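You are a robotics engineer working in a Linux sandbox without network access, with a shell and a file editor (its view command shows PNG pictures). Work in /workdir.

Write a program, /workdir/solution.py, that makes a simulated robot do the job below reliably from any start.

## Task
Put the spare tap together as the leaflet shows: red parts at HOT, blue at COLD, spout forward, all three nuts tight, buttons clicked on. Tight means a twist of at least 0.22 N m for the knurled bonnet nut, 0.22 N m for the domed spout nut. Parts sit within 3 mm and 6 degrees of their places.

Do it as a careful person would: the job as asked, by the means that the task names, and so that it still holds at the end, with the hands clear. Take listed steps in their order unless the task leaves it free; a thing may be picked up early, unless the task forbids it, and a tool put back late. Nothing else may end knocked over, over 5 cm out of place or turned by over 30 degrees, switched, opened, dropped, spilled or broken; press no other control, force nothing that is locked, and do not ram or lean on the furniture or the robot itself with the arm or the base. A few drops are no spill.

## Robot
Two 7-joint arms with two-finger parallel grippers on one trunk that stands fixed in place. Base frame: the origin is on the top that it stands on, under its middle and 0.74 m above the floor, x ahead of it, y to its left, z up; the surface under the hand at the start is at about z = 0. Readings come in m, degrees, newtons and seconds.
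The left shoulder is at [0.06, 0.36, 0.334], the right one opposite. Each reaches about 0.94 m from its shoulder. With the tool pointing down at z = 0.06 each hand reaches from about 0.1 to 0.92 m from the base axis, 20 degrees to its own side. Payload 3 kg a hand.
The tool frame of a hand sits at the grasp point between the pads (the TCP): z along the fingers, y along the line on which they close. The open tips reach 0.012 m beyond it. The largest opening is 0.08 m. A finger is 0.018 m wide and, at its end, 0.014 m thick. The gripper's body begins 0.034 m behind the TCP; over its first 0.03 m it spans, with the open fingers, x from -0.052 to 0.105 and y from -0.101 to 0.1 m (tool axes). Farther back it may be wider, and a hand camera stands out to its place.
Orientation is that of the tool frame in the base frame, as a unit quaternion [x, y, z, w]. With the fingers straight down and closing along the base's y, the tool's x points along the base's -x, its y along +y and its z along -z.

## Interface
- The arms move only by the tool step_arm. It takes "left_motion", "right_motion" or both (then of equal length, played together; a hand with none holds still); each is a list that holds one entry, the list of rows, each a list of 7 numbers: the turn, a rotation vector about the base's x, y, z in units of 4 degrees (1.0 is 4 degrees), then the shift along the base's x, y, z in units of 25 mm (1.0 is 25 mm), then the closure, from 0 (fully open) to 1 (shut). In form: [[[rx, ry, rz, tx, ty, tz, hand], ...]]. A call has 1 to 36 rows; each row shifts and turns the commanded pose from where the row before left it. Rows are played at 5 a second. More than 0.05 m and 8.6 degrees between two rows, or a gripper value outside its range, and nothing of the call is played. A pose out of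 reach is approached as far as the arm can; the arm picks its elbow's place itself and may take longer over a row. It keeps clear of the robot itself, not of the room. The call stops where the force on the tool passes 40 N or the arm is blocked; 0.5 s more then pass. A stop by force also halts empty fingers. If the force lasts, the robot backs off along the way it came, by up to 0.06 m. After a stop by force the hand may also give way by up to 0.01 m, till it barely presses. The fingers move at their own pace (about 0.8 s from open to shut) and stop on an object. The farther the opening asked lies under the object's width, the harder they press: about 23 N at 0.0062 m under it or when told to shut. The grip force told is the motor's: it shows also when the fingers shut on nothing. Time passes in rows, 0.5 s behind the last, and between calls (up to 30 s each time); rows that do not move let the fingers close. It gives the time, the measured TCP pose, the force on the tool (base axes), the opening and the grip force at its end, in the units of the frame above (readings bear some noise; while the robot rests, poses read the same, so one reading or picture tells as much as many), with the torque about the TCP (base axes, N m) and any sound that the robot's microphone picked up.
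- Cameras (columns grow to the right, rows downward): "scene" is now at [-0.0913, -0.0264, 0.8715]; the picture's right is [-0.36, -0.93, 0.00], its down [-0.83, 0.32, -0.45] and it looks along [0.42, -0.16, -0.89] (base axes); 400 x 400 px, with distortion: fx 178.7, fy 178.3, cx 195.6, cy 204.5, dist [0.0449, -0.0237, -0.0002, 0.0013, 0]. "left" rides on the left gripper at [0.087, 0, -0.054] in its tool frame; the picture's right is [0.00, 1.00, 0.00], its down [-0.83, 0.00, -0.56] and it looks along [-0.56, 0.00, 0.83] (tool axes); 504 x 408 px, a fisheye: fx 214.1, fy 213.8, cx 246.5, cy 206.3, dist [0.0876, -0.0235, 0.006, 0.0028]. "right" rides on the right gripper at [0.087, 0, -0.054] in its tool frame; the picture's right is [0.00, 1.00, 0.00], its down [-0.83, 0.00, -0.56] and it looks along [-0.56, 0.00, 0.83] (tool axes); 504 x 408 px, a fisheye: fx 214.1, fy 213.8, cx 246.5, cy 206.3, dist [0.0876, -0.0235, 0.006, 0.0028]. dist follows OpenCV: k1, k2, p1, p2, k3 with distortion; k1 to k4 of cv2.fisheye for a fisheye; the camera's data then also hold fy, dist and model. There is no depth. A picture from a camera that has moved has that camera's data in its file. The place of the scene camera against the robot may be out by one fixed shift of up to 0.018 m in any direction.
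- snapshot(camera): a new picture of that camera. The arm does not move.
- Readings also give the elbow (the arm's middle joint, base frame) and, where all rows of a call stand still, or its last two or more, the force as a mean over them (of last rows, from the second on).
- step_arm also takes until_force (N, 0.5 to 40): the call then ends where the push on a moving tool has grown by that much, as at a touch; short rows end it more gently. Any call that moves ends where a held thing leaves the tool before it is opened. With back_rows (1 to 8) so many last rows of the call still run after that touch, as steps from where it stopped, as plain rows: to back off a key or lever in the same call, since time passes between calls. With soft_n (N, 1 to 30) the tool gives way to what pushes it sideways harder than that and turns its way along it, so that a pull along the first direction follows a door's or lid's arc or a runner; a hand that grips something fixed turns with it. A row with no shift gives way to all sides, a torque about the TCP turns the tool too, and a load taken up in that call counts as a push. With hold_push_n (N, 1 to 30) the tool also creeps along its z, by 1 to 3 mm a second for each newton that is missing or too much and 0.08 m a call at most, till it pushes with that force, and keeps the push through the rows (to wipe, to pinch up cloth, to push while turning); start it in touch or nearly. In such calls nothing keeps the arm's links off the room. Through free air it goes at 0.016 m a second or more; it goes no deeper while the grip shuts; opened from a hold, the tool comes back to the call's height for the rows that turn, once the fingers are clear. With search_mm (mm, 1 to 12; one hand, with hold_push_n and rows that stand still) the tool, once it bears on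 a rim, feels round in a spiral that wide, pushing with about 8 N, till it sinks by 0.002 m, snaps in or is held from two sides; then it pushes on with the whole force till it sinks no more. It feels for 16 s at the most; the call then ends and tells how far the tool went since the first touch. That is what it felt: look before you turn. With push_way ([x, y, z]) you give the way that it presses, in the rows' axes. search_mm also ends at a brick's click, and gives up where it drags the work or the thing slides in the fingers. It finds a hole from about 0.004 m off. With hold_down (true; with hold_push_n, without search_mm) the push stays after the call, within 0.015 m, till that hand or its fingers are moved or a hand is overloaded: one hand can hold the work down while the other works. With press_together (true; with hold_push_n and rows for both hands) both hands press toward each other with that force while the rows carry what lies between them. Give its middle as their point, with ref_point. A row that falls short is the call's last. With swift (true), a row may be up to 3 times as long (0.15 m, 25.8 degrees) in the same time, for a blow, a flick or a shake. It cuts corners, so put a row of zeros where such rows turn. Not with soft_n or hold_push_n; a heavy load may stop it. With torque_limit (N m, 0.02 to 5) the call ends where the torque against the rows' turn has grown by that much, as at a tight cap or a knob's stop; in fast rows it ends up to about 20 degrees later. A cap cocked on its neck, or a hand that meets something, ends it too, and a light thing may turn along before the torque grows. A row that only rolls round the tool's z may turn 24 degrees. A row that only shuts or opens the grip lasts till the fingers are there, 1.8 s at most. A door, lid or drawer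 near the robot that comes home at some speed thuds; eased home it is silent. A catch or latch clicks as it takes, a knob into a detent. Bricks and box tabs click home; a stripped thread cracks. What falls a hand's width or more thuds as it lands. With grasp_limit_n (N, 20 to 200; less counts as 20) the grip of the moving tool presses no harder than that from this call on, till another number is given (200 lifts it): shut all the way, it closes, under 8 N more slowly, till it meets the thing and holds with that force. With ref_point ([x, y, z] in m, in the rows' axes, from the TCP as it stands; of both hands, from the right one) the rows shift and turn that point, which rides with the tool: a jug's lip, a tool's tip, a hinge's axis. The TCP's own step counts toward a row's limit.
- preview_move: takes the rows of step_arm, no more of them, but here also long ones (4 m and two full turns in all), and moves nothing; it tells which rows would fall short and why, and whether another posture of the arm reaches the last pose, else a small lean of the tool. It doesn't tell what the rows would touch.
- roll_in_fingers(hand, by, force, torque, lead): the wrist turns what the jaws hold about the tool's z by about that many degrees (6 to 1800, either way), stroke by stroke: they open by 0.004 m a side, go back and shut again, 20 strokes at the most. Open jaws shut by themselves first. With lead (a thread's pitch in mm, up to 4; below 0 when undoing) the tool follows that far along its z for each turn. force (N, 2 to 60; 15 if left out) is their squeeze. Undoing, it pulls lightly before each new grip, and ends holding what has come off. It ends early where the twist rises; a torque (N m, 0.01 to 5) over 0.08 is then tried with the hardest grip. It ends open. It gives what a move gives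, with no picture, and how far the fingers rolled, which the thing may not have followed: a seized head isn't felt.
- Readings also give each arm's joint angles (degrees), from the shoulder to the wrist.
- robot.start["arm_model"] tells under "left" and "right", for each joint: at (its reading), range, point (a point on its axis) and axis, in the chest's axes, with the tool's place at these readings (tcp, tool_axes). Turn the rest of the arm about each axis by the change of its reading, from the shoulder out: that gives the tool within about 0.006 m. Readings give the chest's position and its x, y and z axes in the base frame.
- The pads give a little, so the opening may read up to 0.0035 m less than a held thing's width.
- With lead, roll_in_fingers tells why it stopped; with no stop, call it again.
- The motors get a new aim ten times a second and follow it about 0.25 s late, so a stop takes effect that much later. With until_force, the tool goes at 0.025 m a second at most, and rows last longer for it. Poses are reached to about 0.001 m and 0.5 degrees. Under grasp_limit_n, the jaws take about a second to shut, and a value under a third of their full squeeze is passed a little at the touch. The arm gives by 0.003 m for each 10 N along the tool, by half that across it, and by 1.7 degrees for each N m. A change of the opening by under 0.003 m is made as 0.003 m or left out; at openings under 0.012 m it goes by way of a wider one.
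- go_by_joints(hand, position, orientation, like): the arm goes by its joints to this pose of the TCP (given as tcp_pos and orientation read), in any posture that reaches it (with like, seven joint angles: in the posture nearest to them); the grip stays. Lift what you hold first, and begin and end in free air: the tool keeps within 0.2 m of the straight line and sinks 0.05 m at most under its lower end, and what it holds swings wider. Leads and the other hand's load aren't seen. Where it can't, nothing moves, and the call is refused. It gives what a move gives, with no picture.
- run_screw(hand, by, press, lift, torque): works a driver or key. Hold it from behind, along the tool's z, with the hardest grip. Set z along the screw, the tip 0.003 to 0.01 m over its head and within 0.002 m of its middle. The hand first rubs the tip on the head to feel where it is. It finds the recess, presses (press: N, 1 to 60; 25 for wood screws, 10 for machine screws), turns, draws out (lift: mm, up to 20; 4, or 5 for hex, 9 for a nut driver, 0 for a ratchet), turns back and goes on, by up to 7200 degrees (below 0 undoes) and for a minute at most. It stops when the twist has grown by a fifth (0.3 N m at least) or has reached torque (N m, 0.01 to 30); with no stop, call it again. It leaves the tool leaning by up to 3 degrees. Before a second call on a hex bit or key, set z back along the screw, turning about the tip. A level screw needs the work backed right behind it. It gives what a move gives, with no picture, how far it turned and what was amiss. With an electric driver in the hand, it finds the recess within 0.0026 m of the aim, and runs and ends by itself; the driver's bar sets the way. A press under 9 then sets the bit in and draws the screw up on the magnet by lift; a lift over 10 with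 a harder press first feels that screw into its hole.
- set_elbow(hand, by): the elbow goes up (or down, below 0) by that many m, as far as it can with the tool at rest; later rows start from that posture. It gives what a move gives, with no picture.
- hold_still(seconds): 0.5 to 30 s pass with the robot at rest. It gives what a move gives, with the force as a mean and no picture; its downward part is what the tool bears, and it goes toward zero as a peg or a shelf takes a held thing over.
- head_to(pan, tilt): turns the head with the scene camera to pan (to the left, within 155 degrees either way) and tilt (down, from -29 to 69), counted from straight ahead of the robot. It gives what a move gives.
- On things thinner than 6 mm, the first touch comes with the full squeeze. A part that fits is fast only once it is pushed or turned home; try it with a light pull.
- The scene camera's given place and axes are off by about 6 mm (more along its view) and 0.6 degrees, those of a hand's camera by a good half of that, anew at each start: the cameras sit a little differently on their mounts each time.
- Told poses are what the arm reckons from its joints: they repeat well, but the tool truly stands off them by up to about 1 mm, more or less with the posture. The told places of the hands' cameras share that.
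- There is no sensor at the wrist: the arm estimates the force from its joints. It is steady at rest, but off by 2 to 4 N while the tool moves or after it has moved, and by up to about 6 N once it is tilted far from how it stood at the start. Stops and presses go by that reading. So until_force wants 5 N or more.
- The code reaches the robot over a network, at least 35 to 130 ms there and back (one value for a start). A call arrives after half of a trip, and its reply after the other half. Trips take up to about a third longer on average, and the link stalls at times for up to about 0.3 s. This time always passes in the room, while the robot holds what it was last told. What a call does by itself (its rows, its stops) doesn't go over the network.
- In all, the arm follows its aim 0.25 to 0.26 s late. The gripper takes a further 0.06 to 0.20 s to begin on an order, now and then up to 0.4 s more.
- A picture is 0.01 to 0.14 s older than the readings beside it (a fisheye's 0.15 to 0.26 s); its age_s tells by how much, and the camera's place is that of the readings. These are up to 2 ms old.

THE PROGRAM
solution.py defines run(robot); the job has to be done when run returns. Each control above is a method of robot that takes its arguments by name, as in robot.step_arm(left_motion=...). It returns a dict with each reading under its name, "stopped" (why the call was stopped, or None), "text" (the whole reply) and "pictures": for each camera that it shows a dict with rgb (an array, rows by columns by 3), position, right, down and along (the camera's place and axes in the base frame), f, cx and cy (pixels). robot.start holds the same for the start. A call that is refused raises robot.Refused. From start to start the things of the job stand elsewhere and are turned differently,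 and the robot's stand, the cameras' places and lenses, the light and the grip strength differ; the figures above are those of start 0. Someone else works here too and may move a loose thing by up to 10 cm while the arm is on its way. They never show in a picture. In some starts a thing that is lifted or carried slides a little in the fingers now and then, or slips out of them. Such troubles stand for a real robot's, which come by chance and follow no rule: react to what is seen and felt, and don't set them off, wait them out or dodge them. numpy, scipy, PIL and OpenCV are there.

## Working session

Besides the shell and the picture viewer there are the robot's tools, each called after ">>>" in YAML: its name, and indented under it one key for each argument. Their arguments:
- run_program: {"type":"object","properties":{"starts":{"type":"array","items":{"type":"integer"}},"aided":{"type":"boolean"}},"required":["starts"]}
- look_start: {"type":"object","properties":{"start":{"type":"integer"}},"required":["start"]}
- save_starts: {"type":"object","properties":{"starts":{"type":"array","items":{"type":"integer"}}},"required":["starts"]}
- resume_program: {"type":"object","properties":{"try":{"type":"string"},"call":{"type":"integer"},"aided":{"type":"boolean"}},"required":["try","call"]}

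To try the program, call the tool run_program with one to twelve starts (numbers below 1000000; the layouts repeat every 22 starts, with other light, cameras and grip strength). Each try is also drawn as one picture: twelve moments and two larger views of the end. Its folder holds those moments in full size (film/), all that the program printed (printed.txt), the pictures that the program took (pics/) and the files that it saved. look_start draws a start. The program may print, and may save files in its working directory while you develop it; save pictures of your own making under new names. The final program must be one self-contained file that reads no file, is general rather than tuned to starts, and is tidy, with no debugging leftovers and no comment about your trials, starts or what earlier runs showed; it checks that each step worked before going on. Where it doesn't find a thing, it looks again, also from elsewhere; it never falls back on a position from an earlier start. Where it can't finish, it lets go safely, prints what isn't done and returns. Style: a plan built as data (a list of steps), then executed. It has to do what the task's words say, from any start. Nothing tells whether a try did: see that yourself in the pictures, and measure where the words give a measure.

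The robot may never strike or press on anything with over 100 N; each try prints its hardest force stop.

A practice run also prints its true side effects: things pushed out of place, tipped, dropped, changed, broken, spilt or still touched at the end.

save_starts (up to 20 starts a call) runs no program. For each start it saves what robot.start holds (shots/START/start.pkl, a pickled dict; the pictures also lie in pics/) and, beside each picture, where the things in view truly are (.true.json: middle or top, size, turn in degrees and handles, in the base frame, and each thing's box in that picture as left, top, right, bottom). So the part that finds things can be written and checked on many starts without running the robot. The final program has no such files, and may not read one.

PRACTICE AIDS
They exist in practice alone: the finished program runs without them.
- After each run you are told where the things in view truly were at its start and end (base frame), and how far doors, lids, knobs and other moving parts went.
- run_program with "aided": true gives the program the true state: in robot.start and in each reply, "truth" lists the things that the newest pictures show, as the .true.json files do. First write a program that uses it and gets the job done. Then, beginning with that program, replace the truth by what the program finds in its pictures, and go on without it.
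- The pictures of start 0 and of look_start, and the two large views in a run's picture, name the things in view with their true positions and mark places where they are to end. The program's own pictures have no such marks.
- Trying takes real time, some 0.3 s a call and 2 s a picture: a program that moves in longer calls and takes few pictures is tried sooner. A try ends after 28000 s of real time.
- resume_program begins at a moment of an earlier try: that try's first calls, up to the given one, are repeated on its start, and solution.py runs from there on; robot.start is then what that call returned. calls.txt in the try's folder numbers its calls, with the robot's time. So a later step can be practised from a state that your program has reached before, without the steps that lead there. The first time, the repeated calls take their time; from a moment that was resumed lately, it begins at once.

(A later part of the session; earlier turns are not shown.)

```bash
cd /workdir; cat src/c_tap.py src/c_tz_room.py src/d_parts.py src/e_spout.py
```

```text
# ---------------------------------------------------------------- the tap

PORTS = {"hot": vec(0, 0.102, 0.0615), "cold": vec(0, -0.102, 0.0615), "post": vec(0, 0, 0.1032)}
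PORT_RADIUS = 0.0127
TAP_BRASS = Shape([((0, 102, 50), (0, 102, 61.4), 12.7), ((0, -102, 50), (0, -102, 61.4), 12.7),
                   ((0, 0, 50), (0, 0, 103.1), 12.35)])
FIXED = 1e-7    # the spread of a parameter that a fit is to leave alone


def find_tap(views):
    """The tap's rough frame (x away from the labels, y towards HOT), or None."""
    def port_likeness(layer):
        metal = brass(layer.rgb)
        return (layer.mean(metal, 0.009, 0.013) - layer.mean(metal, 0.016, 0.020) + layer.circle(PORT_RADIUS)) / 2
    grid = TABLE
    evidence = {z: fuse(views, grid, z, port_likeness, margin=0.016, doubt=1.0)[0] for z in {port[2] for port in PORTS.values()}}
    headings = [turn("z", yaw) for yaw in np.arange(0, 180, 0.5)]
    posts = grid.peaks(evidence[PORTS["post"][2]], 0.01, 0.1)[:12]
    frames = [Pose(vec(*xy, 0), heading) for _, xy in posts for heading in headings]
    if not frames:
        return None
    scores = np.mean([grid.read(evidence[port[2]], np.array([frame @ port for frame in frames]))
                      for port in PORTS.values()], axis=0)
    if scores.max() < 0.3:
        return None
    best = frames[int(scores.argmax())]
    label = box_points((-0.046, 0.088, 0.03), (-0.036, 0.115, 0.03), 2 * MM)

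    def labels_fit(frame):
        return sum((colour(rgb) * shown).sum() for view in views for colour, side in ((red, 1), (blue, -1))
                   for rgb, shown in [view.colours(frame @ (label * (1, side, 1)))])
    return max((best, best @ Pose(np.zeros(3), turn("z", 180))), key=labels_fit)


def calibrate(views, tap, doubt):
    """Fit one camera's offset and the tap's frame to the brass ports; also gives the share that fits."""
    correction = np.zeros(6)
    spread = [0.005] * 3 + [0.01] * 3 + [doubt, doubt, FIXED, FIXED, FIXED, 4 * doubt]
    for reach in (8, 5, 3, 2, 1.5, 1.5):
        for view in views:
            view.correct(correction)
        edges = [find_edges(view, TAP_BRASS, tap, reach, creases=False, tone=yellowness) for view in views]
        weights = np.concatenate([e.weights for e in edges])

        def misses(change):
            for view in views:
                view.correct(correction + change[:6])
            return np.concatenate([e.misses(tap.nudged(change[6:])) for e in edges])
        change = robust_fit(misses, weights, spread, reach / 4)
        share = float(np.mean(weights * (np.abs(misses(change)) < 0.8)))
        correction, tap = correction + change[:6], tap.nudged(change[6:])
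    return correction, tap, share


def white_balance(views, tap):
    """Gains that make the tap's chrome deck a light neutral grey."""
    deck = tap @ np.array([(x, y, 0.05) for x in (-0.015, 0, 0.015) for y in (-0.07, -0.055, 0.055, 0.07)])
    colours = np.concatenate([rgb[shown] for view in views for rgb, shown in [view.colours(deck)]])
    return 185 / np.median(colours[colours[:, 1] >= np.median(colours[:, 1])], axis=0)

# ---------------------------------------------------------------- the things that stand about

SPOUT_REST = ((-113, -36, 0), (113, 36, 14)), ((-102, -16, 14), (-64, 16, 46)), ((64, -16, 14), (102, 16, 46))
CARTRIDGE_HOLDER = (((-80, -20, 0), (80, 20, 13)),)
LEAFLET_SLOPE, LEAFLET_HEIGHT = 2.0, 0.27


def wood(rgb):
    r, g, b = np.moveaxis(rgb, -1, 0) + 6
    return ramp(r / b, 1.15, 1.5) * ramp(r / g, 1.05, 1.2)


def paper(rgb):
    r, g, b = np.moveaxis(rgb, -1, 0) + 6
    return ramp(b / r, 1.3, 1.17) * ramp(g / r, 0.84, 0.9) * ramp(g / r, 1.17, 1.1)


def find_board(views, grid, boxes, known):
    """The frame of a wooden board, whose first box is its plate, or None."""
    half = vec(*boxes[0][1]) * MM
    brown, *edge = fuse(views, grid, half[2], lambda layer: [wood(layer.rgb), *layer.edge], 3)
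    best = 0.15, None
    for yaw in range(0, 180, 3):
        turned, (cos, sin) = Turned(grid, yaw), turn("z", 2 * yaw)[:2, 0]
        facing, plate = turned.of(np.float32(edge[0] * cos + edge[1] * sin)), turned.of(brown * ~known)
        sides = [-turned.strip(facing, (half[0], 0.002), (0, side * half[1])).clip(-1, 0) for side in (1, -1)]
        ends = sum(turned.strip(facing, (0.002, half[1]), (side * half[0], 0)) for side in (1, -1)).clip(0, 2) / 2
        inside, share = turned.strip(plate, half[:2]), np.prod(half[:2] / (half[:2] + 0.01))
        round_it = (turned.strip(plate, half[:2] + 0.01) - share * inside) / (1 - share)
        score = turned.back(np.float32(np.cbrt(sides[0] * sides[1] * ends) * inside ** 2 * (1.2 - round_it)))
        if score.max() > best[0]:
            best = score.max(), Pose(vec(*grid.xy.reshape(-1, 2)[score.argmax()], 0), turn("z", yaw))
    return best[1]


def leaflet_heights(views, grid, known):
    """Heights of the leaflets: sheets that lean back from a straight white edge on the table."""
    def cells(span):
        return round(span / grid.cell)
    tone, white = fuse(views, grid, 0.0, lambda layer: [whiteness(layer.rgb) - 4, paper(layer.rgb)], 2)
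    rise = np.roll(tone, -cells(0.004), 0) - np.roll(tone, cells(0.004), 0)
    edge = (rise > 0.18) & (np.roll(white, -cells(0.004), 0) > 0.75)
    edge = ndimage.binary_opening(ndimage.maximum_filter(edge, (3, 1)), np.ones((1, cells(0.05))))
    sheet = ndimage.uniform_filter(white, (cells(0.1), cells(0.02)))
    foot = edge & (np.roll(sheet, -cells(0.05), 0) > 0.45) & ~known
    feet, count = ndimage.label(ndimage.binary_dilation(foot, np.ones((3, cells(0.04)))))
    heights = np.zeros(grid.shape)
    for label in range(1, count + 1):
        points = grid.xy[foot & (feet == label)]
        slope, offset = stats.siegelslopes(points[:, 0], points[:, 1])
        points = points[np.abs(points[:, 0] - offset - slope * points[:, 1]) < 0.005]
        slope, offset = np.polyfit(points[:, 1], points[:, 0], 1)
        back, along = unit(vec(1, -slope)), unit(vec(slope, 1))
        beside = np.maximum((points @ along).min() - grid.xy @ along, grid.xy @ along - (points @ along).max())
        behind = (grid.xy - (offset, 0)) @ back + 0.002
        heights = np.maximum(heights, (beside < 0.002) * np.clip(behind * LEAFLET_SLOPE, 0, LEAFLET_HEIGHT))
    return heights


def clutter(views, grid):
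    """From 0 to 1, how much each cell differs from the bare surface round it."""
    picture = np.dstack(fuse(views, grid, 0.006, lambda layer: np.moveaxis(layer.rgb, -1, 0), 3)).clip(0, 255)
    change = np.log(picture + 20) - np.log(cv2.medianBlur(picture.astype(np.uint8), 41) + 20.0)
    return ramp(np.abs(change).mean(-1) + np.ptp(change, axis=-1), 0.3, 0.5)


# ---------------------------------------------------------------- the small parts

@dataclass(frozen=True)
class Look:
    """What stands out of a part in a picture: a face, by its tone and that much contrast, and marks.

    A mark is (tone, height, band of radii, band to compare it with, contrast between the two), in mm.
    """
    face: Shape
    tone: object
    contrast: float
    marks: tuple


@dataclass(frozen=True)
class Grip:
    """The fingertips' height over the part's foot, the width there, the squeeze and the most lean."""
    height: float
    width: float
    squeeze: float = 200.0
    lean: float = 30.0


@dataclass(frozen=True, eq=False)
class Kind:
    name: str
    shape: Shape
    grip: Grip
    look: Look

    @property
    def height(self):
        return self.shape.skin[:, 2].max()

    @property
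    def radius(self):
        return max(radius for _, _, radius in self.shape.pieces)


@dataclass(eq=False)
class Sighting:
    kind: Kind
    pose: Pose
    score: float


def cartridge(name, colour):
    shape = Shape.turned([(0, 14, 8.5), (14, 16.5, 12.1), (16.5, 58.6, 4.4)])
    marks = (colour, 15, (0, 11), (18, 22), 0.6), (colour, 55, (0, 3), (18, 22), 0.5)
    return Kind(name, shape, Grip(0.042, 0.009), Look(shape, colour, 0.4, marks))


def button(name, colour):
    shape = Shape.turned([(0, 9.2, 8.6)])
    return Kind(name, shape, Grip(0.002, 0.018), Look(shape, colour, 0.4, ((colour, 7, (0, 7), (11, 14), 0.6),)))


SEAT = Kind("rubber seat", Shape.turned([(0, 11, 8.7)], [(11, 3.8)]), Grip(0.006, 0.0175, squeeze=20),
            Look(Shape.turned([(0, 11, 8.7)]), darkness, 0.3, ((darkness, 8, (3, 8), (11, 15), 0.45),)))
RED_CARTRIDGE, BLUE_CARTRIDGE = cartridge("red cartridge", red), cartridge("blue cartridge", blue)
BONNET_NUT = Kind("bonnet nut", Shape.turned([(0, 15, 16.8)], [(15, 6.7)]), Grip(0.009, 0.035, lean=0),
                  Look(Shape.turned([(14.5, 15, 16.8)], [(15, 6.7)]), whiteness, 0.3,
                       ((whiteness, 15, (9, 15), (20, 24), 0.45), (whiteness, 15, (8, 11), (0, 4), 0.7))))
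KNOB = Kind("knob", Shape.turned([(0, 5, 20.4), (5, 29.4, 22.4)], [(31.9, 4.4)]), Grip(0.014, 0.046),
            Look(Shape.turned([(4, 30, 21.5)], [(31.9, 4.4)]), whiteness, 0.07,
                 ((whiteness, 28, (7, 17), (28, 33), 0.15), (whiteness, 32, (6, 12), (0, 2.5), 0.4))))
RED_BUTTON, BLUE_BUTTON = button("red button", red), button("blue button", blue)
DIVERTER = Kind("diverter", Shape.turned([(0, 21, 7.3), (21, 33, 3.9)]), Grip(0.025, 0.008),
                Look(Shape.turned([(2, 21, 7.3)]), goldenness, 0.15,
                     ((goldenness, 17, (3, 7), (12, 16), 0.25), (whiteness, 33, (0, 3), (6, 9), 0.4))))
RING = Kind("bearing ring", Shape.turned([(0, 7, 18.9)], [(0, 13.4), (7, 13.4)]), Grip(0.001, 0.038),
            Look(Shape.turned([(5, 7, 18.9)], [(5, 13.4), (7, 13.4)]), whiteness, 0.3,
                 ((whiteness, 7, (14.5, 18), (21, 25), 0.45), (whiteness, 7, (14.5, 18), (7, 11), 0.45))))
DOMED_NUT = Kind("domed nut", Shape.turned([(0, 19.5, 19), (19.5, 22.7, 17.2)]), Grip(0.004, 0.038, lean=0),
                 Look(Shape.turned([(22, 22.7, 17.2)]), whiteness, 0.3,
                      ((whiteness, 22, (0, 6), (22, 26), 0.45), (whiteness, 22, (11, 16), (20, 24), 0.45))))
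KINDS = (SEAT, RED_CARTRIDGE, BLUE_CARTRIDGE, BONNET_NUT, KNOB, RED_BUTTON, BLUE_BUTTON, DIVERTER, RING, DOMED_NUT)
ON_A_LEVEL = [0.003, 0.003] + [FIXED] * 4


def mark_maps(views, kinds, grid, foot=0.0):
    """For each kind, how well its marks show over each cell, from 0 to 1."""
    def show(layer, marks):
        tones = {tone: tone(layer.rgb) for tone in {mark[0] for mark in marks}}
        return [np.tanh((layer.mean(tones[tone], *vec(*inside) * MM) - layer.mean(tones[tone], *vec(*outside) * MM)) / contrast)
                for tone, _, inside, outside, contrast in marks]
    every, maps = {mark for kind in kinds for mark in kind.look.marks}, {}
    for height in {mark[1] for mark in every}:
        marks = [mark for mark in every if mark[1] == height]
        shown = fuse(views, grid, foot + height * MM, functools.partial(show, marks=marks), len(marks), 0.018, 0.5)
        maps.update(zip(marks, shown.clip(0)))
    return {kind: np.prod([maps[mark] for mark in kind.look.marks], axis=0) ** (1 / len(kind.look.marks)) for kind in kinds}


def stands_out(views, kind, pose):
    return float(silhouette(views, kind.look.face, pose, kind.look.tone, kind.look.contrast)[0])


def overlap(one, other):
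    return length((one.pose.p - other.pose.p)[:2]) < 0.8 * (one.kind.radius + other.kind.radius)


def sight_parts(views, grid, known):
    """The small parts that stand on the table, outside the known cells; the best seen first."""
    found = []
    for kind, marks in mark_maps(views, KINDS, grid).items():
        for score, xy in grid.peaks(marks * ~known, 0.012, 0.4)[:8]:
            near = nearest_views(views, vec(*xy, 0), 4)
            if near:
                pose, _ = fit_pose(near, kind.shape, Pose(vec(*xy, 0)), ON_A_LEVEL, (3, 2, 1.5))
                found.append(Sighting(kind, pose, score * stands_out(near, kind, pose)))
    kept = []
    for seen in sorted(found, key=lambda seen: -seen.score):
        if seen.score > 0.3 and not any(overlap(seen, other) for other in kept):
            kept.append(seen)
    return kept


def level_shifts(reach, step=0.6 * MM):
    steps = np.arange(-reach, reach + step / 2, step)
    return np.array([(x, y, 0) for x in steps for y in steps if np.hypot(x, y) <= reach])


def sight_again(views, seen, reach=0.006):
    """A part's exact place, near where it was seen."""
    kind, look = seen.kind, seen.kind.look
    shifts = level_shifts(reach)
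    pose = seen.pose + shifts[silhouette(views, look.face, seen.pose, look.tone, look.contrast, shifts).argmax()]
    pose, _ = fit_pose(views, kind.shape, pose, ON_A_LEVEL, (2, 1.5, 1.5))
    return Sighting(kind, pose, stands_out(views, kind, pose))


# ---------------------------------------------------------------- finding the spout

SPOUT_SHAPE = Shape([((0, 0, 0), (0, 0, 29.8), 18.85), ((16, 0, 14.4), (158, 0, 60), 8), ((158, 0, 60), (163, 0, 55.3), 8),
                     ((163, 0, 55.3), (165.4, 0, 44.7), 8), ((165.4, 0, 44.7), (166.4, 0, 31), 9.7)],
                    [((0, 0, 0), 13.8), ((0, 0, 29.8), 13.8)])
SPOUT = Kind("spout", SPOUT_SHAPE, Grip(0.0, 0.016), None)
TUBE_ROOT, TUBE_END = SPOUT_SHAPE.pieces[1][:2]
TUBE_WAY = unit(TUBE_END - TUBE_ROOT)


def stripes(views, grid, known, count):
    """Pale stripes as wide as the spout's tube, each as (middle, direction)."""
    best, headings = np.zeros(grid.shape), np.zeros(grid.shape)
    for z in (0.015, 0.03, 0.045, 0.06):
        pale = fuse(views, grid, z, lambda layer: whiteness(layer.rgb) - 4)[0]
        for heading in range(0, 180, 6):
            turned = Turned(grid, heading)
            tone = turned.of(pale)
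            ridge = turned.strip(tone, (0.025, 0.005)) - np.maximum(*(turned.strip(tone, (0.025, 0.003), (0, side)) for side in (-0.0131, 0.0131)))
            score = turned.back(np.minimum(*(turned.strip(ridge, (0, 0), (end, 0)) for end in (-0.025, 0.025))))
            headings, best = np.where(score > best, heading, headings), np.maximum(score, best)
    for _, xy in grid.peaks(best * ~known, 0.04, 0.05)[:count]:
        yield vec(*xy, 0), turn("z", headings[grid.cells(xy)])[:, 0]


def tube_in_space(views, middle, way):
    """Two points on the axis of the tube whose stripe was seen here."""
    stations, aside, heights = np.linspace(-0.04, 0.04, 9), np.arange(-0.018, 0.019, 1.5 * MM), np.arange(0.006, 0.08, 3 * MM)
    s, l, z = np.meshgrid(stations, aside, heights, indexing="ij")
    points = middle + s[..., None] * way + l[..., None] * cross(UP, way) + z[..., None] * UP
    score = np.zeros(s.shape)
    for view in views:
        normal = unit(cross(way, points - view.pose.p))
        rgb, shown = view.colours(points + np.multiply.outer(vec(-10, 10, -5.5, -2, 2, 5.5) * MM, normal))
        tone = whiteness(rgb)
        score += shown.all(0) * np.clip(tone[2:].mean(0) - tone[:2].mean(0), -0.2, 0.8)
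    l0, z0, l1, z1 = np.indices(s.shape[1:] * 2).reshape(4, -1)
    total = sum(score[k, np.rint(l0 + (l1 - l0) * f).astype(int), np.rint(z0 + (z1 - z0) * f).astype(int)]
                for k, f in enumerate(np.linspace(0, 1, len(stations))))
    k = int(total.argmax())
    return points[0, l0[k], z0[k]], points[-1, l1[k], z1[k]]


def gleam(views, pose, shifts=((0, 0, 0),)):
    """How well the spout's skin is pale wherever it mirrors the ceiling, for each shift of the pose."""
    groups = np.minimum(SPOUT_SHAPE.owner, 2)
    total, count = np.zeros((3, len(shifts))), np.full((3, len(shifts)), 1.0)
    for view in views:
        eye = pose.local(view.pose.p)
        sight = unit(eye - SPOUT_SHAPE.skin)
        facing = (sight * SPOUT_SHAPE.normals).sum(1)
        mirrored = (2 * facing[:, None] * SPOUT_SHAPE.normals - sight) @ pose.R[2]
        bright = np.flatnonzero((facing > 0.3) & (mirrored > 0.1))
        bright = bright[~SPOUT_SHAPE.hides(eye, SPOUT_SHAPE.skin[bright])]
        rgb, shown = view.colours(pose @ SPOUT_SHAPE.skin[bright] + np.asarray(shifts)[:, None])
        weights = (groups[bright] == np.arange(3)[:, None]) * facing[bright]
        total += weights @ (shown * paper(rgb) * ramp(rgb[..., 1], 60, 100)).T
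        count += weights @ shown.T
    return (total / count).mean(0)


def fit_spout(views, pose, reaches=(4, 2.5, 1.5, 1.5)):
    """The pose drawn onto the edges, and how well it then fits."""
    pose, share = fit_pose(views, SPOUT_SHAPE, pose, [0.005] * 3 + [0.15] * 3, reaches)
    return Sighting(SPOUT, pose, float(share * gleam(views, pose)[0] * silhouette(views, SPOUT_SHAPE, pose, whiteness, 0.25)[0]))


def spout_in_hand(views, pose):
    """The spout's pose in the tool's frame, where the jaws leave it free to slide, to tip and to roll."""
    views = [view.from_the_tool() for view in views]
    tube = pose.R @ TUBE_WAY
    jaws = Pose(np.zeros(3), turn("y", -np.degrees(np.arctan2(tube[2], tube[0]))))
    starts = [jaws @ Pose(vec(slide, 0, 0), turn("y", tip) @ turn("x", roll)) @ jaws.inverse() @ pose
              for slide in (-0.003, 0.003) for tip in (-9, -4.5, 0, 4.5, 9) for roll in (-8, 0, 8)]
    return max((fit_pose(views, SPOUT_SHAPE, start, [0.004, 0.0005, 0.002, 0.15, 0.1, 0.005], (8, 5, 3, 2, 1.5), about=jaws)
                for start in starts), key=lambda fit: fit[1])


def spout_guesses(views, middle, way):
    """Poses of a spout whose tube shows as this stripe, the likeliest first."""
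    a, b = tube_in_space(views, middle, way)
    guesses = []
    for axis, roll in itertools.product((unit(b - a), unit(a - b)), range(0, 360, 15)):
        R = turn(axis, roll) @ Rotation.align_vectors([axis, UP], [TUBE_WAY, UP], [1e4, 1])[0].as_matrix()
        pose = Pose((a + b) / 2 - R @ (TUBE_ROOT + TUBE_END) / 2, R)
        shifts = np.outer(np.arange(-0.06, 0.061, 2.5 * MM), axis)
        scores = gleam(views, pose, shifts) * (silhouette(views, SPOUT_SHAPE, pose, whiteness, 0.25, shifts) + 0.3)
        guesses.append((scores.max(), pose + shifts[scores.argmax()]))
    return [pose for _, pose in sorted(guesses, key=lambda guess: -guess[0])]


def find_spout(views, grid, ground, last=None):
    """A sighting of the spout in any attitude, or None; ground holds the heights of what it may lie on."""
    def fits(near, poses):
        for pose in poses:
            seen = fit_spout(near, pose, (6, 4, 2.5, 1.5, 1.5))
            skin = seen.pose @ SPOUT_SHAPE.skin
            if seen.score > 0.1 and np.mean(skin[:, 2] < ground[TABLE.cells(skin)] - 0.008) < 0.05:
                yield seen
    found = list(fits(views, [last] if last else []))
    for middle, way in stripes(views, grid, cv2.dilate(ground, disc(2))[TABLE.cells(grid.xy)] > 0.048, 4):
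        near = nearest_views(views, middle + 0.03 * UP, 5)
        if len(near) > 1 and all(seen.score < 0.17 for seen in found):
            found += fits(near, spout_guesses(near, middle, way)[:6])
    return max(found, key=lambda seen: seen.score, default=None)
```

```bash
cd /workdir; cat src/g_arm.py src/h_bench.py src/i_scout.py
```

```text
# ---------------------------------------------------------------- arms

FULL_OPENING = 0.08
WRIST_BACK, WRIST_ASIDE = 0.207, 0.088      # the wrist's centre from the TCP
WRIST_REACH = (0.215, 0.712)                # of the wrist's centre from the shoulder
TWIST_RANGE = 150.0                         # either side of the middle
TUCKED = 0.36                               # from the shoulder, for a swing round it


def straight(start, goal, stride=0.03, swing=7.5):
    """Poses on the straight way to the goal, a row apart."""
    spin = Rotation.from_matrix(goal.R @ start.R.T).as_rotvec()
    count = max(1, int(np.ceil(max(length(goal.p - start.p) / stride, np.degrees(length(spin)) / swing))))
    return [start.nudged(np.concatenate([goal.p - start.p, spin]) * k / count) for k in range(1, count + 1)]


def camera_at(place, orientation):
    """The tool's pose that puts its camera at this place."""
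    return Pose(place - orientation @ CAMERA_MOUNT.p, orientation)


class Arm:
    """One arm: its readings, its reach, its moves and its camera."""

    def __init__(self, robot, side):
        self.robot, self.side = robot, side
        self.sign = 1 if side == "left" else -1
        self.shoulder = np.array(robot.start["chest position"]) + robot.start["arm_model"][side]["point"][0]
        self.twist_middle = -45.0 * self.sign
        self.parking = self.from_polar((60 * self.sign, TUCKED, 0.36, 0, 0, 0))
        self.correction, self.gain = np.zeros(6), np.ones(3)
        self.closure = 0.0
        self.held = None        # a sighting in the tool's frame
        self.heard = ""
        self._read(robot.start)

    def _read(self, reply):
        def value(name):
            return np.array(reply[f"{self.side}_{name}"], float)
        self.pose = Pose(value("tcp_pos"), Rotation.from_quat(value("orientation")).as_matrix())
        self.force, self.opening, self.elbow = value("wrist_force"), float(value("opening")), value("elbow")
        self.heard += "".join(line for line in reply.get("text", "").splitlines() if line.startswith("heard"))
        return reply.get("stopped")

    # Poses about the shoulder: azimuth, radius, height, lean (two numbers) and twist.

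    def polar(self, pose):
        offset = pose.p - self.shoulder
        azimuth = bearing(offset)
        local = turn("z", -azimuth) @ pose.R @ pointing_down()
        lean = unit(cross(UP, local[:, 2])) * angle_between(UP, local[:, 2])
        twist = bearing((Rotation.from_rotvec(-lean, degrees=True).as_matrix() @ local)[:, 0])
        twist = self.twist_middle + wrap(twist - self.twist_middle)
        return vec(azimuth, length(offset[:2]), pose.p[2], lean[0], lean[1], twist)

    def from_polar(self, polar):
        azimuth, radius, height, lean_x, lean_y, twist = polar
        place = self.shoulder * (1, 1, 0) + turn("z", azimuth) @ vec(radius, 0, height)
        lean = Rotation.from_rotvec([lean_x, lean_y, 0], degrees=True).as_matrix()
        return Pose(place, turn("z", azimuth) @ lean @ pointing_down(twist))

    def twist(self, pose):
        """The wrist's twist from the middle of its range."""
        return self.polar(pose)[5] - self.twist_middle

    def wrist(self, pose):
        """Where the wrist's centre is when the tool has this pose."""
        along = pose.R[:, 2]
        flange = pose.p - WRIST_BACK * along
        outward = unit((flange - self.shoulder) * (1, 1, 0))
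        return flange - WRIST_ASIDE * unit(cross(along, cross(UP, outward)))

    def spare_reach(self, pose):
        span = length(self.wrist(pose) - self.shoulder)
        return min(span - WRIST_REACH[0], WRIST_REACH[1] - span)

    def reaches(self, pose):
        return self.spare_reach(pose) > 0 and abs(self.twist(pose)) < TWIST_RANGE

    def within_reach(self, pose):
        """The pose, moved toward or away from the shoulder as far as the reach needs."""
        outward = unit((pose.p - self.shoulder) * (1, 1, 0))
        shifts = sorted(np.arange(-0.3, 0.3, 0.005), key=abs)
        return next((pose + outward * s for s in shifts if self.spare_reach(pose + outward * s) > 0.012), pose)

    def tucked(self, pose):
        """The pose, drawn in toward the shoulder."""
        offset = (pose.p - self.shoulder) * (1, 1, 0)
        return self.within_reach(pose + unit(offset) * min(TUCKED - length(offset), 0))

    def arc(self, start, goal):
        """A way round the shoulder that keeps the wrist's twist within its range."""
        a, b = self.polar(start), self.polar(goal)
        change = b - a
        shift = np.hypot(np.radians(change[0]) * max(a[1], b[1]), length(change[1:3]))
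        lean = np.radians(length(a[3:5]) + length(b[3:5]))
        swing = abs(change[0] + change[5]) + length(change[3:5]) + abs(change[0]) * lean
        count = max(1, int(np.ceil(max(shift / 0.04, swing / 7.8))))
        return [self.from_polar(a + change * k / count) for k in range(1, count + 1)]

    # Moves

    def _motion(self, poses):
        rows, last = [], self.pose
        for pose in poses:
            spin = Rotation.from_matrix(pose.R @ last.R.T).as_rotvec(degrees=True)
            rows.append([*map(float, spin / 4), *map(float, (pose.p - last.p) / 0.025), self.closure])
            last = pose
        return {f"{self.side}_motion": [rows]}

    def can_follow(self, poses):
        samples = poses[::-1][::len(poses) // 30 + 1][::-1]
        return "would fall short" not in self.robot.preview_move(**self._motion(samples))["text"]

    def play(self, poses, give=1.0, **options):
        """Lead the tool through these poses; gives the reason if the move was stopped.

        While the readings agree with the commanded pose, that pose is the steadier of the two and is kept.
        give widens that agreement for moves in which the work bends the arm.
        """
        for first in range(0, len(poses), 36):
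            rows = poses[first:first + 36]
            if first and length(rows[0].p - self.pose.p) > 0.048:
                return "it fell short of its way"
            start, aim = self.pose, rows[-1]
            stopped = self._read(self.robot.step_arm(**self._motion(rows), **options))
            if stopped:
                way = unit(aim.p - start.p)
                aim, give = Pose(start.p + way * ((self.pose.p - start.p) @ way), aim.R), 1.0
            if length(self.pose.p - aim.p) < 1.3 * MM * give and angle_apart(self.pose.R, aim.R) < 0.6 * give:
                self.pose = aim
            if stopped:
                return stopped
        return None

    def follow(self, poses):
        stopped = self.play(list(poses) + [poses[-1]])
        if stopped:
            raise Trouble(f"the {self.side} arm was stopped: {stopped}")
        if length(self.pose.p - poses[-1].p) > 0.012:
            raise Trouble(f"the {self.side} arm fell short of its aim")

    def move(self, goal, stride=0.03):
        self.follow(straight(self.pose, goal, stride))

    def raise_elbow(self):
        """With the elbow swung out the tool stands well off its told place, so the elbow is kept up."""
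        across = unit(cross(UP, self.wrist(self.pose) - self.shoulder))
        for _ in range(2):
            if abs((self.elbow - self.shoulder) @ across) > 0.04:
                self._read(self.robot.set_elbow(hand=self.side, by=0.3))

    def feel(self, goal, force, stride):
        """Move slowly until something resists with this force; tells whether it did."""
        return self.play(straight(self.pose, goal, stride), until_force=force) is not None

    def set_opening(self, opening, **options):
        self.closure = float(np.clip(1 - opening / FULL_OPENING, 0, 1))
        self.play([self.pose], give=4, **options)

    def grips(self, grip):
        """Whether the jaws are shut on something of this width."""
        return self.closure == 1 and max(grip.width - 0.0055, 0.004) < self.opening < grip.width + 0.002

    def look(self):
        self.play([self.pose])
        picture = self.robot.snapshot(camera=self.side)["pictures"][self.side]
        return View(picture, self.pose.p, self.opening, self.correction, self.gain)


# ---------------------------------------------------------------- what is where

TAP_BODY = ((-47, -136, 0), (47, 136, 30)), ((-31, -130, 0), (31, 130, 50)), ((-12, -160, 0), (12, 160, 8))
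WALL_AND_SHELF = ((260, -700, 0), (400, 800, 900)), ((45, -700, 0), (260, -530, 900))      # from the tap
ROBOT_POST = ((-120, -33, 0), (83, 33, 110)), ((-40, -40, 0), (26, 40, 900)), ((-40, -56, 0), (40, 56, 50))
ARM_FLANGE = (((-100, -98, 0), (25, 98, 22)),)
ARM_BASE = Shape.turned([(0, 140, 76), (140, 420, 64)])
MARGINS = (0.0, 0.002, 0.005, 0.010)
BLOCKED = -1.0
HAND_BODY = np.concatenate([box_points(*box, 8 * MM) for box in hand_boxes(0)[:-6]])
WRIST = 0.062 * unit(box_points((-1, -1, -1), (1, 1, 1), 0.25))


def block_tops(frame, boxes):
    return frame @ np.concatenate([box_points(vec(*low[:2], high[2]) * MM, vec(*high) * MM, 1.4 * MM)
                                   for low, high in boxes])


def stamped(heights, *clouds):
    heights = heights.astype(np.float32)
    for points in clouds:
        np.maximum.at(heights, TABLE.cells(points), points[:, 2])
    return heights


def finger_points(opening):
    return np.concatenate([box_points(*box, 4 * MM) for box in hand_boxes(opening)[-6:]])


def hands_gap(one, other):
    """The room between two hands at these poses, with their jaws half open."""
    boxes = hand_boxes(0.048)
    points = other.local(one @ np.concatenate([HAND_BODY, finger_points(0.048)]))
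    points = points[points[:, 2] > -0.13, None]
    return float(np.linalg.norm(np.maximum(boxes[:, 0] - points, points - boxes[:, 1]).clip(0), axis=-1).min(initial=1.0))


class Relief:
    """A height map of what the hands have to keep clear of."""

    def __init__(self, heights):
        heights = cv2.morphologyEx(heights, cv2.MORPH_CLOSE, disc(1))
        self.grown = {}
        for margin in MARGINS:
            grown = cv2.dilate(heights, disc(round(margin / TABLE.cell)))
            self.grown[margin] = np.where(grown > 0, grown + margin, -MM)

    def room(self, points):
        """The widest of the margins by which these points stay clear, or BLOCKED."""
        cells, heights = np.ravel_multi_index(TABLE.cells(points), TABLE.shape), points[:, 2]
        return next((margin for margin in MARGINS[::-1] if (heights > self.grown[margin].take(cells)).all()), BLOCKED)

    def body_room(self, arm, pose):
        points = np.concatenate([pose @ HAND_BODY, arm.wrist(pose) + WRIST])
        return self.room(points) if points[:, 2].min() > 0.005 else BLOCKED


class Bench:
    """What is known about the table: the fixed things, the loose parts and what is on the tap."""

    def __init__(self, tap, arms, views):
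        self.tap = tap
        self.loose, self.fitted = [], []
        self.snags = []     # poses that a hand was kept from reaching
        bases = [Pose(arm.shoulder * (1, 1, 0)) for arm in arms]
        self.fixtures = stamped(np.zeros(TABLE.shape), block_tops(tap, TAP_BODY), block_tops(Pose(np.zeros(3)), ROBOT_POST),
                                *(block_tops(base, ARM_FLANGE) for base in bases), *(base @ ARM_BASE.skin for base in bases))
        self.fixtures = stamped(np.maximum(self.fixtures, leaflet_heights(views, TABLE, TABLE.xy[..., 0] < tap.p[0] + 0.045)),
                                block_tops(Pose(tap.p), WALL_AND_SHELF))
        self.clutter = np.zeros(TABLE.shape)
        self.top = np.zeros(TABLE.shape, bool)      # where the table is known to be, as things stand round it

    def take_stock(self, views):
        """Find the boards, the spout and the small parts."""
        self.screen(views)
        for boxes in (CARTRIDGE_HOLDER, SPOUT_REST):
            frame = find_board(views, TABLE, boxes, self.covered(TABLE))
            if frame:
                self.fixtures = stamped(self.fixtures, block_tops(frame, boxes))
        self.clutter = clutter(views, TABLE)
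        self.note_spout(views, TABLE)
        self.note_parts(views, TABLE)
        standing = [seen.pose.p for seen in self.loose if seen.score > 0.55 and seen.kind not in (SEAT, SPOUT)]
        standing = np.concatenate([np.stack(TABLE.cells(np.reshape(standing, (-1, 3))), 1),
                                   np.argwhere((self.fixtures > 0) & (TABLE.xy[..., 0] < self.tap.p[0] + 0.05))])
        hull = cv2.convexHull(standing[:, ::-1].astype(np.int32))
        self.top = cv2.dilate(cv2.fillConvexPoly(np.zeros(TABLE.shape, np.uint8), hull, 1), disc(15)) > 0

    def hides(self, eye, points):
        """Whether a fixed thing stands between the eye and each point."""
        rays = points + np.multiply.outer(np.linspace(0.1, 1, 24) ** 2, eye - points)
        return (rays[..., 2] < self.fixtures[TABLE.cells(rays)]).any(0)

    def screen(self, views):
        """Tell the views which cells of the table are hidden from them."""
        for view in views:
            in_sight = ~self.hides(view.pose.p, TABLE.at_height(0.014)[1::3, 1::3])
            view.in_sight = cv2.resize(np.uint8(in_sight), TABLE.shape[::-1], interpolation=cv2.INTER_NEAREST) > 0

    def covered(self, grid, *more):
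        """The cells of a grid that fixed things, and these clouds of points, cover."""
        return cv2.dilate(stamped(self.fixtures, *more), disc(2))[TABLE.cells(grid.xy)] > 0

    def sightings(self, kind):
        return sorted((seen for seen in self.loose if seen.kind is kind), key=lambda seen: -seen.score)

    def note_spout(self, views, grid, last=None):
        seen = find_spout(views, grid, self.fixtures, last)
        if seen:
            self.loose = [other for other in self.loose if other.kind is not SPOUT] + [seen]
        return seen

    def note_parts(self, views, grid):
        """Add what these views show to what is known; gives what they show."""
        spout = [seen.pose @ SPOUT.shape.skin for seen in self.sightings(SPOUT)]
        found = sight_parts(views, grid, self.covered(grid, *spout))
        for seen in found:
            rivals = [other for other in self.loose if other.kind is not SPOUT and overlap(seen, other)]
            if all(seen.score > other.score for other in rivals):
                self.loose = [other for other in self.loose if other not in rivals] + [seen]
        return found

    def forget(self, seen):
        self.loose = [other for other in self.loose if other is not seen]

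    def relief(self, without=(), bare_port=None, coming=()):
        """Everything that is there or coming, but for some sightings and for what stands on one port."""
        clouds = [seen.pose @ seen.kind.shape.skin for seen in self.loose if seen not in without]
        for points in (self.tap @ TAP_BRASS.skin, *(seen.pose @ seen.kind.shape.skin for seen in (*self.fitted, *coming))):
            if bare_port:
                points = points[np.linalg.norm((points - self.tap @ PORTS[bare_port])[:, :2], axis=1) > 0.026]
            clouds.append(points)
        return Relief(stamped(self.fixtures, *clouds))


# ---------------------------------------------------------------- moving about and looking

SWEEPS = {  # camera places and attitudes (x, y, z, yaw, pitch) that cover the table
    "left": ((0.44, 0.2, 0.36, 0, 20), (0.28, 0.2, 0.3, -20, 30), (0.13, 0.12, 0.3, -60, 30), (0.29, 0.02, 0.3, -30, 25)),
    "right": ((0.44, 0.02, 0.36, 20, 20), (0.44, -0.18, 0.36, 10, 20), (0.3, -0.16, 0.3, 20, 25), (0.15, -0.16, 0.3, 60, 30),
              (0.44, -0.38, 0.36, 0, 20), (0.26, -0.36, 0.3, 0, 32), (0.2, -0.58, 0.3, -40, 30)),
}


class Scout:
    """Takes the arms over the table and keeps the bench's record up to date."""

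    def __init__(self, robot):
        self.arms = [Arm(robot, "left"), Arm(robot, "right")]
        self.bench = self.worker = self.helper = None
        self.assembled = []     # the parts as they are to end

    def way(self, arm, goal, relief):
        """Poses that lead up, over and down to the goal, clear of everything; or None."""
        def climb(pose, height):
            return [arm.within_reach(pose + UP * rise) for rise in np.arange(0, max(height - pose.p[2], MM), 0.025)]

        def clear(poses, margin):
            return all(relief.body_room(arm, pose) >= margin and relief.room(pose @ ahead) >= margin for pose in poses)
        ahead = finger_points(FULL_OPENING * (1 - arm.closure) if arm.held is None else arm.opening)
        if arm.held:
            ahead = np.concatenate([ahead, arm.held.pose @ arm.held.kind.shape.skin[::3]])
        direct = straight(arm.pose, goal)
        if len(direct) <= 4 and clear(direct, 0.005) and abs(arm.twist(goal) - arm.twist(arm.pose)) < 60:
            return direct
        for tuck, height in itertools.product((False, True), (0.19, 0.25, 0.31, 0.37, 0.43)):
            up, down = climb(arm.pose, height), climb(goal, height)[::-1]
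            stops = [up[-1], arm.tucked(up[-1]), arm.tucked(down[0]), down[0]] if tuck else [up[-1], down[0]]
            over = [arm.within_reach(pose) for a, b in zip(stops, stops[1:]) for pose in arm.arc(a, b)]
            if clear(over, 0.010) and clear(down[:-1], 0.0):
                corners = [arm.pose, *up[1:], *over, *down[1:-1], goal]
                return [pose for a, b in zip(corners, corners[1:]) for pose in straight(a, b, 0.046, 8.4)]
        return None

    def try_go(self, arm, goal, relief=None, onward=(), park=True):
        """Travel to the goal if there is a way to it and on to these poses; the other arm first gets out of it."""
        for other in self.arms:
            if park and other is not arm and length(other.pose.p - other.parking.p) > 0.02:
                self.go(other, other.parking, park=False)
        path = self.way(arm, goal, relief or self.bench.relief())
        if path is None or not arm.can_follow([*path, *onward]):
            return False
        arm.follow(path)
        arm.raise_elbow()
        return True

    def go(self, arm, goal, **options):
        if not self.try_go(arm, goal, **options):
            raise Trouble(f"the {arm.side} arm found no clear way")

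    def sweep(self, shift=(0, 0, 0)):
        """Pictures of the whole table, by arm, taken from above everything that stands on it."""
        views = {}
        for arm in self.arms:
            arm.closure = 0.0
            arm.move(arm.within_reach(arm.pose + UP * max(0.36 - arm.pose.p[2], 0)))
            arm.move(arm.tucked(arm.pose))
        for arm in self.arms[::-1]:
            arm.follow(arm.arc(arm.pose, arm.parking))
        for arm in self.arms:
            views[arm] = []
            for *place, yaw, pitch in SWEEPS[arm.side]:
                goal = camera_at(vec(*place) + shift, pointing_down(yaw, pitch))
                arm.follow(arm.arc(arm.pose, arm.within_reach(goal)))
                arm.raise_elbow()
                views[arm].append(arm.look())
            arm.move(arm.tucked(arm.pose))
            arm.follow(arm.arc(arm.pose, arm.parking))
        return views

    def survey(self):
        """Find the tap, calibrate both cameras on it and take stock of the table."""
        for shift in ((0, 0, 0), (-0.04, 0.05, 0.04)):
            views = self.sweep(shift)
            everything = [view for arm in self.arms for view in views[arm]]
            tap = find_tap(everything)
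            if tap:
                break
        else:
            raise Trouble("the tap is nowhere to be seen")
        self.worker, self.helper = sorted(self.arms, key=lambda arm: length(arm.shoulder - tap.p))
        for arm in self.arms:
            arm.gain = white_balance(views[arm], tap)
            for view in views[arm]:
                view.balance(arm.gain)
        self.bench = Bench(tap, self.arms, everything)
        close = {arm: self.round_the_tap(arm) for arm in (self.helper, self.worker)}
        for arm, doubt in ((self.worker, 0.005), (self.helper, 0.0003)):
            arm.correction, tap, share = calibrate(close[arm] + nearest_views(views[arm], tap.p, 3), tap, doubt)
            if arm is self.worker and share < 0.15:
                raise Trouble("the tap's ports do not show clearly enough")
            for view in views[arm] + close[arm]:
                view.correct(arm.correction)
            if arm is self.worker:
                self.bench = Bench(tap, self.arms, everything)
        beyond = self.peek(tap @ vec(0, -0.26, 0), 180)
        self.bench.take_stock(everything + close[self.worker] + [beyond] * bool(beyond))

    def round_the_tap(self, arm):
        """Pictures of the tap's ports from all sides."""
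        views = []
        stops = (("hot", -135), ("post", -80), ("cold", -25), ("post", 25), ("hot", 80), ("cold", 135))
        for port, twist in stops if arm is self.worker else stops[::2]:
            place = self.bench.tap @ (PORTS[port] * (1, 1, 0) + UP * 0.16)
            yaw = bearing(place - arm.shoulder) + arm.twist_middle + twist
            if self.try_go(arm, arm.within_reach(Pose(place, pointing_down(yaw)))):
                views.append(arm.look())
        return views

    def peek(self, point, heading):
        """A picture of this point from a hand's height, from the side that the heading names; or None."""
        place = point * (1, 1, 0) + turn("z", heading) @ vec(0.07, 0, 0.24)
        relief = self.bench.relief()
        for arm in (self.worker, self.helper):
            if arm.held:
                continue
            arm.closure = 0.0
            poses = [camera_at(place, pointing_down(yaw, pitch)) for yaw in range(0, 360, 30) for pitch in (10, 25, 40)]
            poses = [pose for pose in poses if arm.reaches(pose) and relief.body_room(arm, pose) >= 0.01]
            poses.sort(key=lambda pose: angle_between((pose @ CAMERA_MOUNT).R[:, 2], point - place)
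                       + 0.15 * abs(arm.twist(pose) - arm.twist(arm.pose)))
            if any(self.try_go(arm, pose, relief) for pose in poses[:3]):
                return arm.look()
        return None

    def scan(self, point, first_heading=0):
        """Pictures of this point from three sides; the parts that they show are noted."""
        views = [view for k in range(3) for view in [self.peek(point, first_heading + 120 * k)] if view]
        self.bench.note_parts(views, Grid.around(point, 0.17, TABLE.cell))
        return views
```

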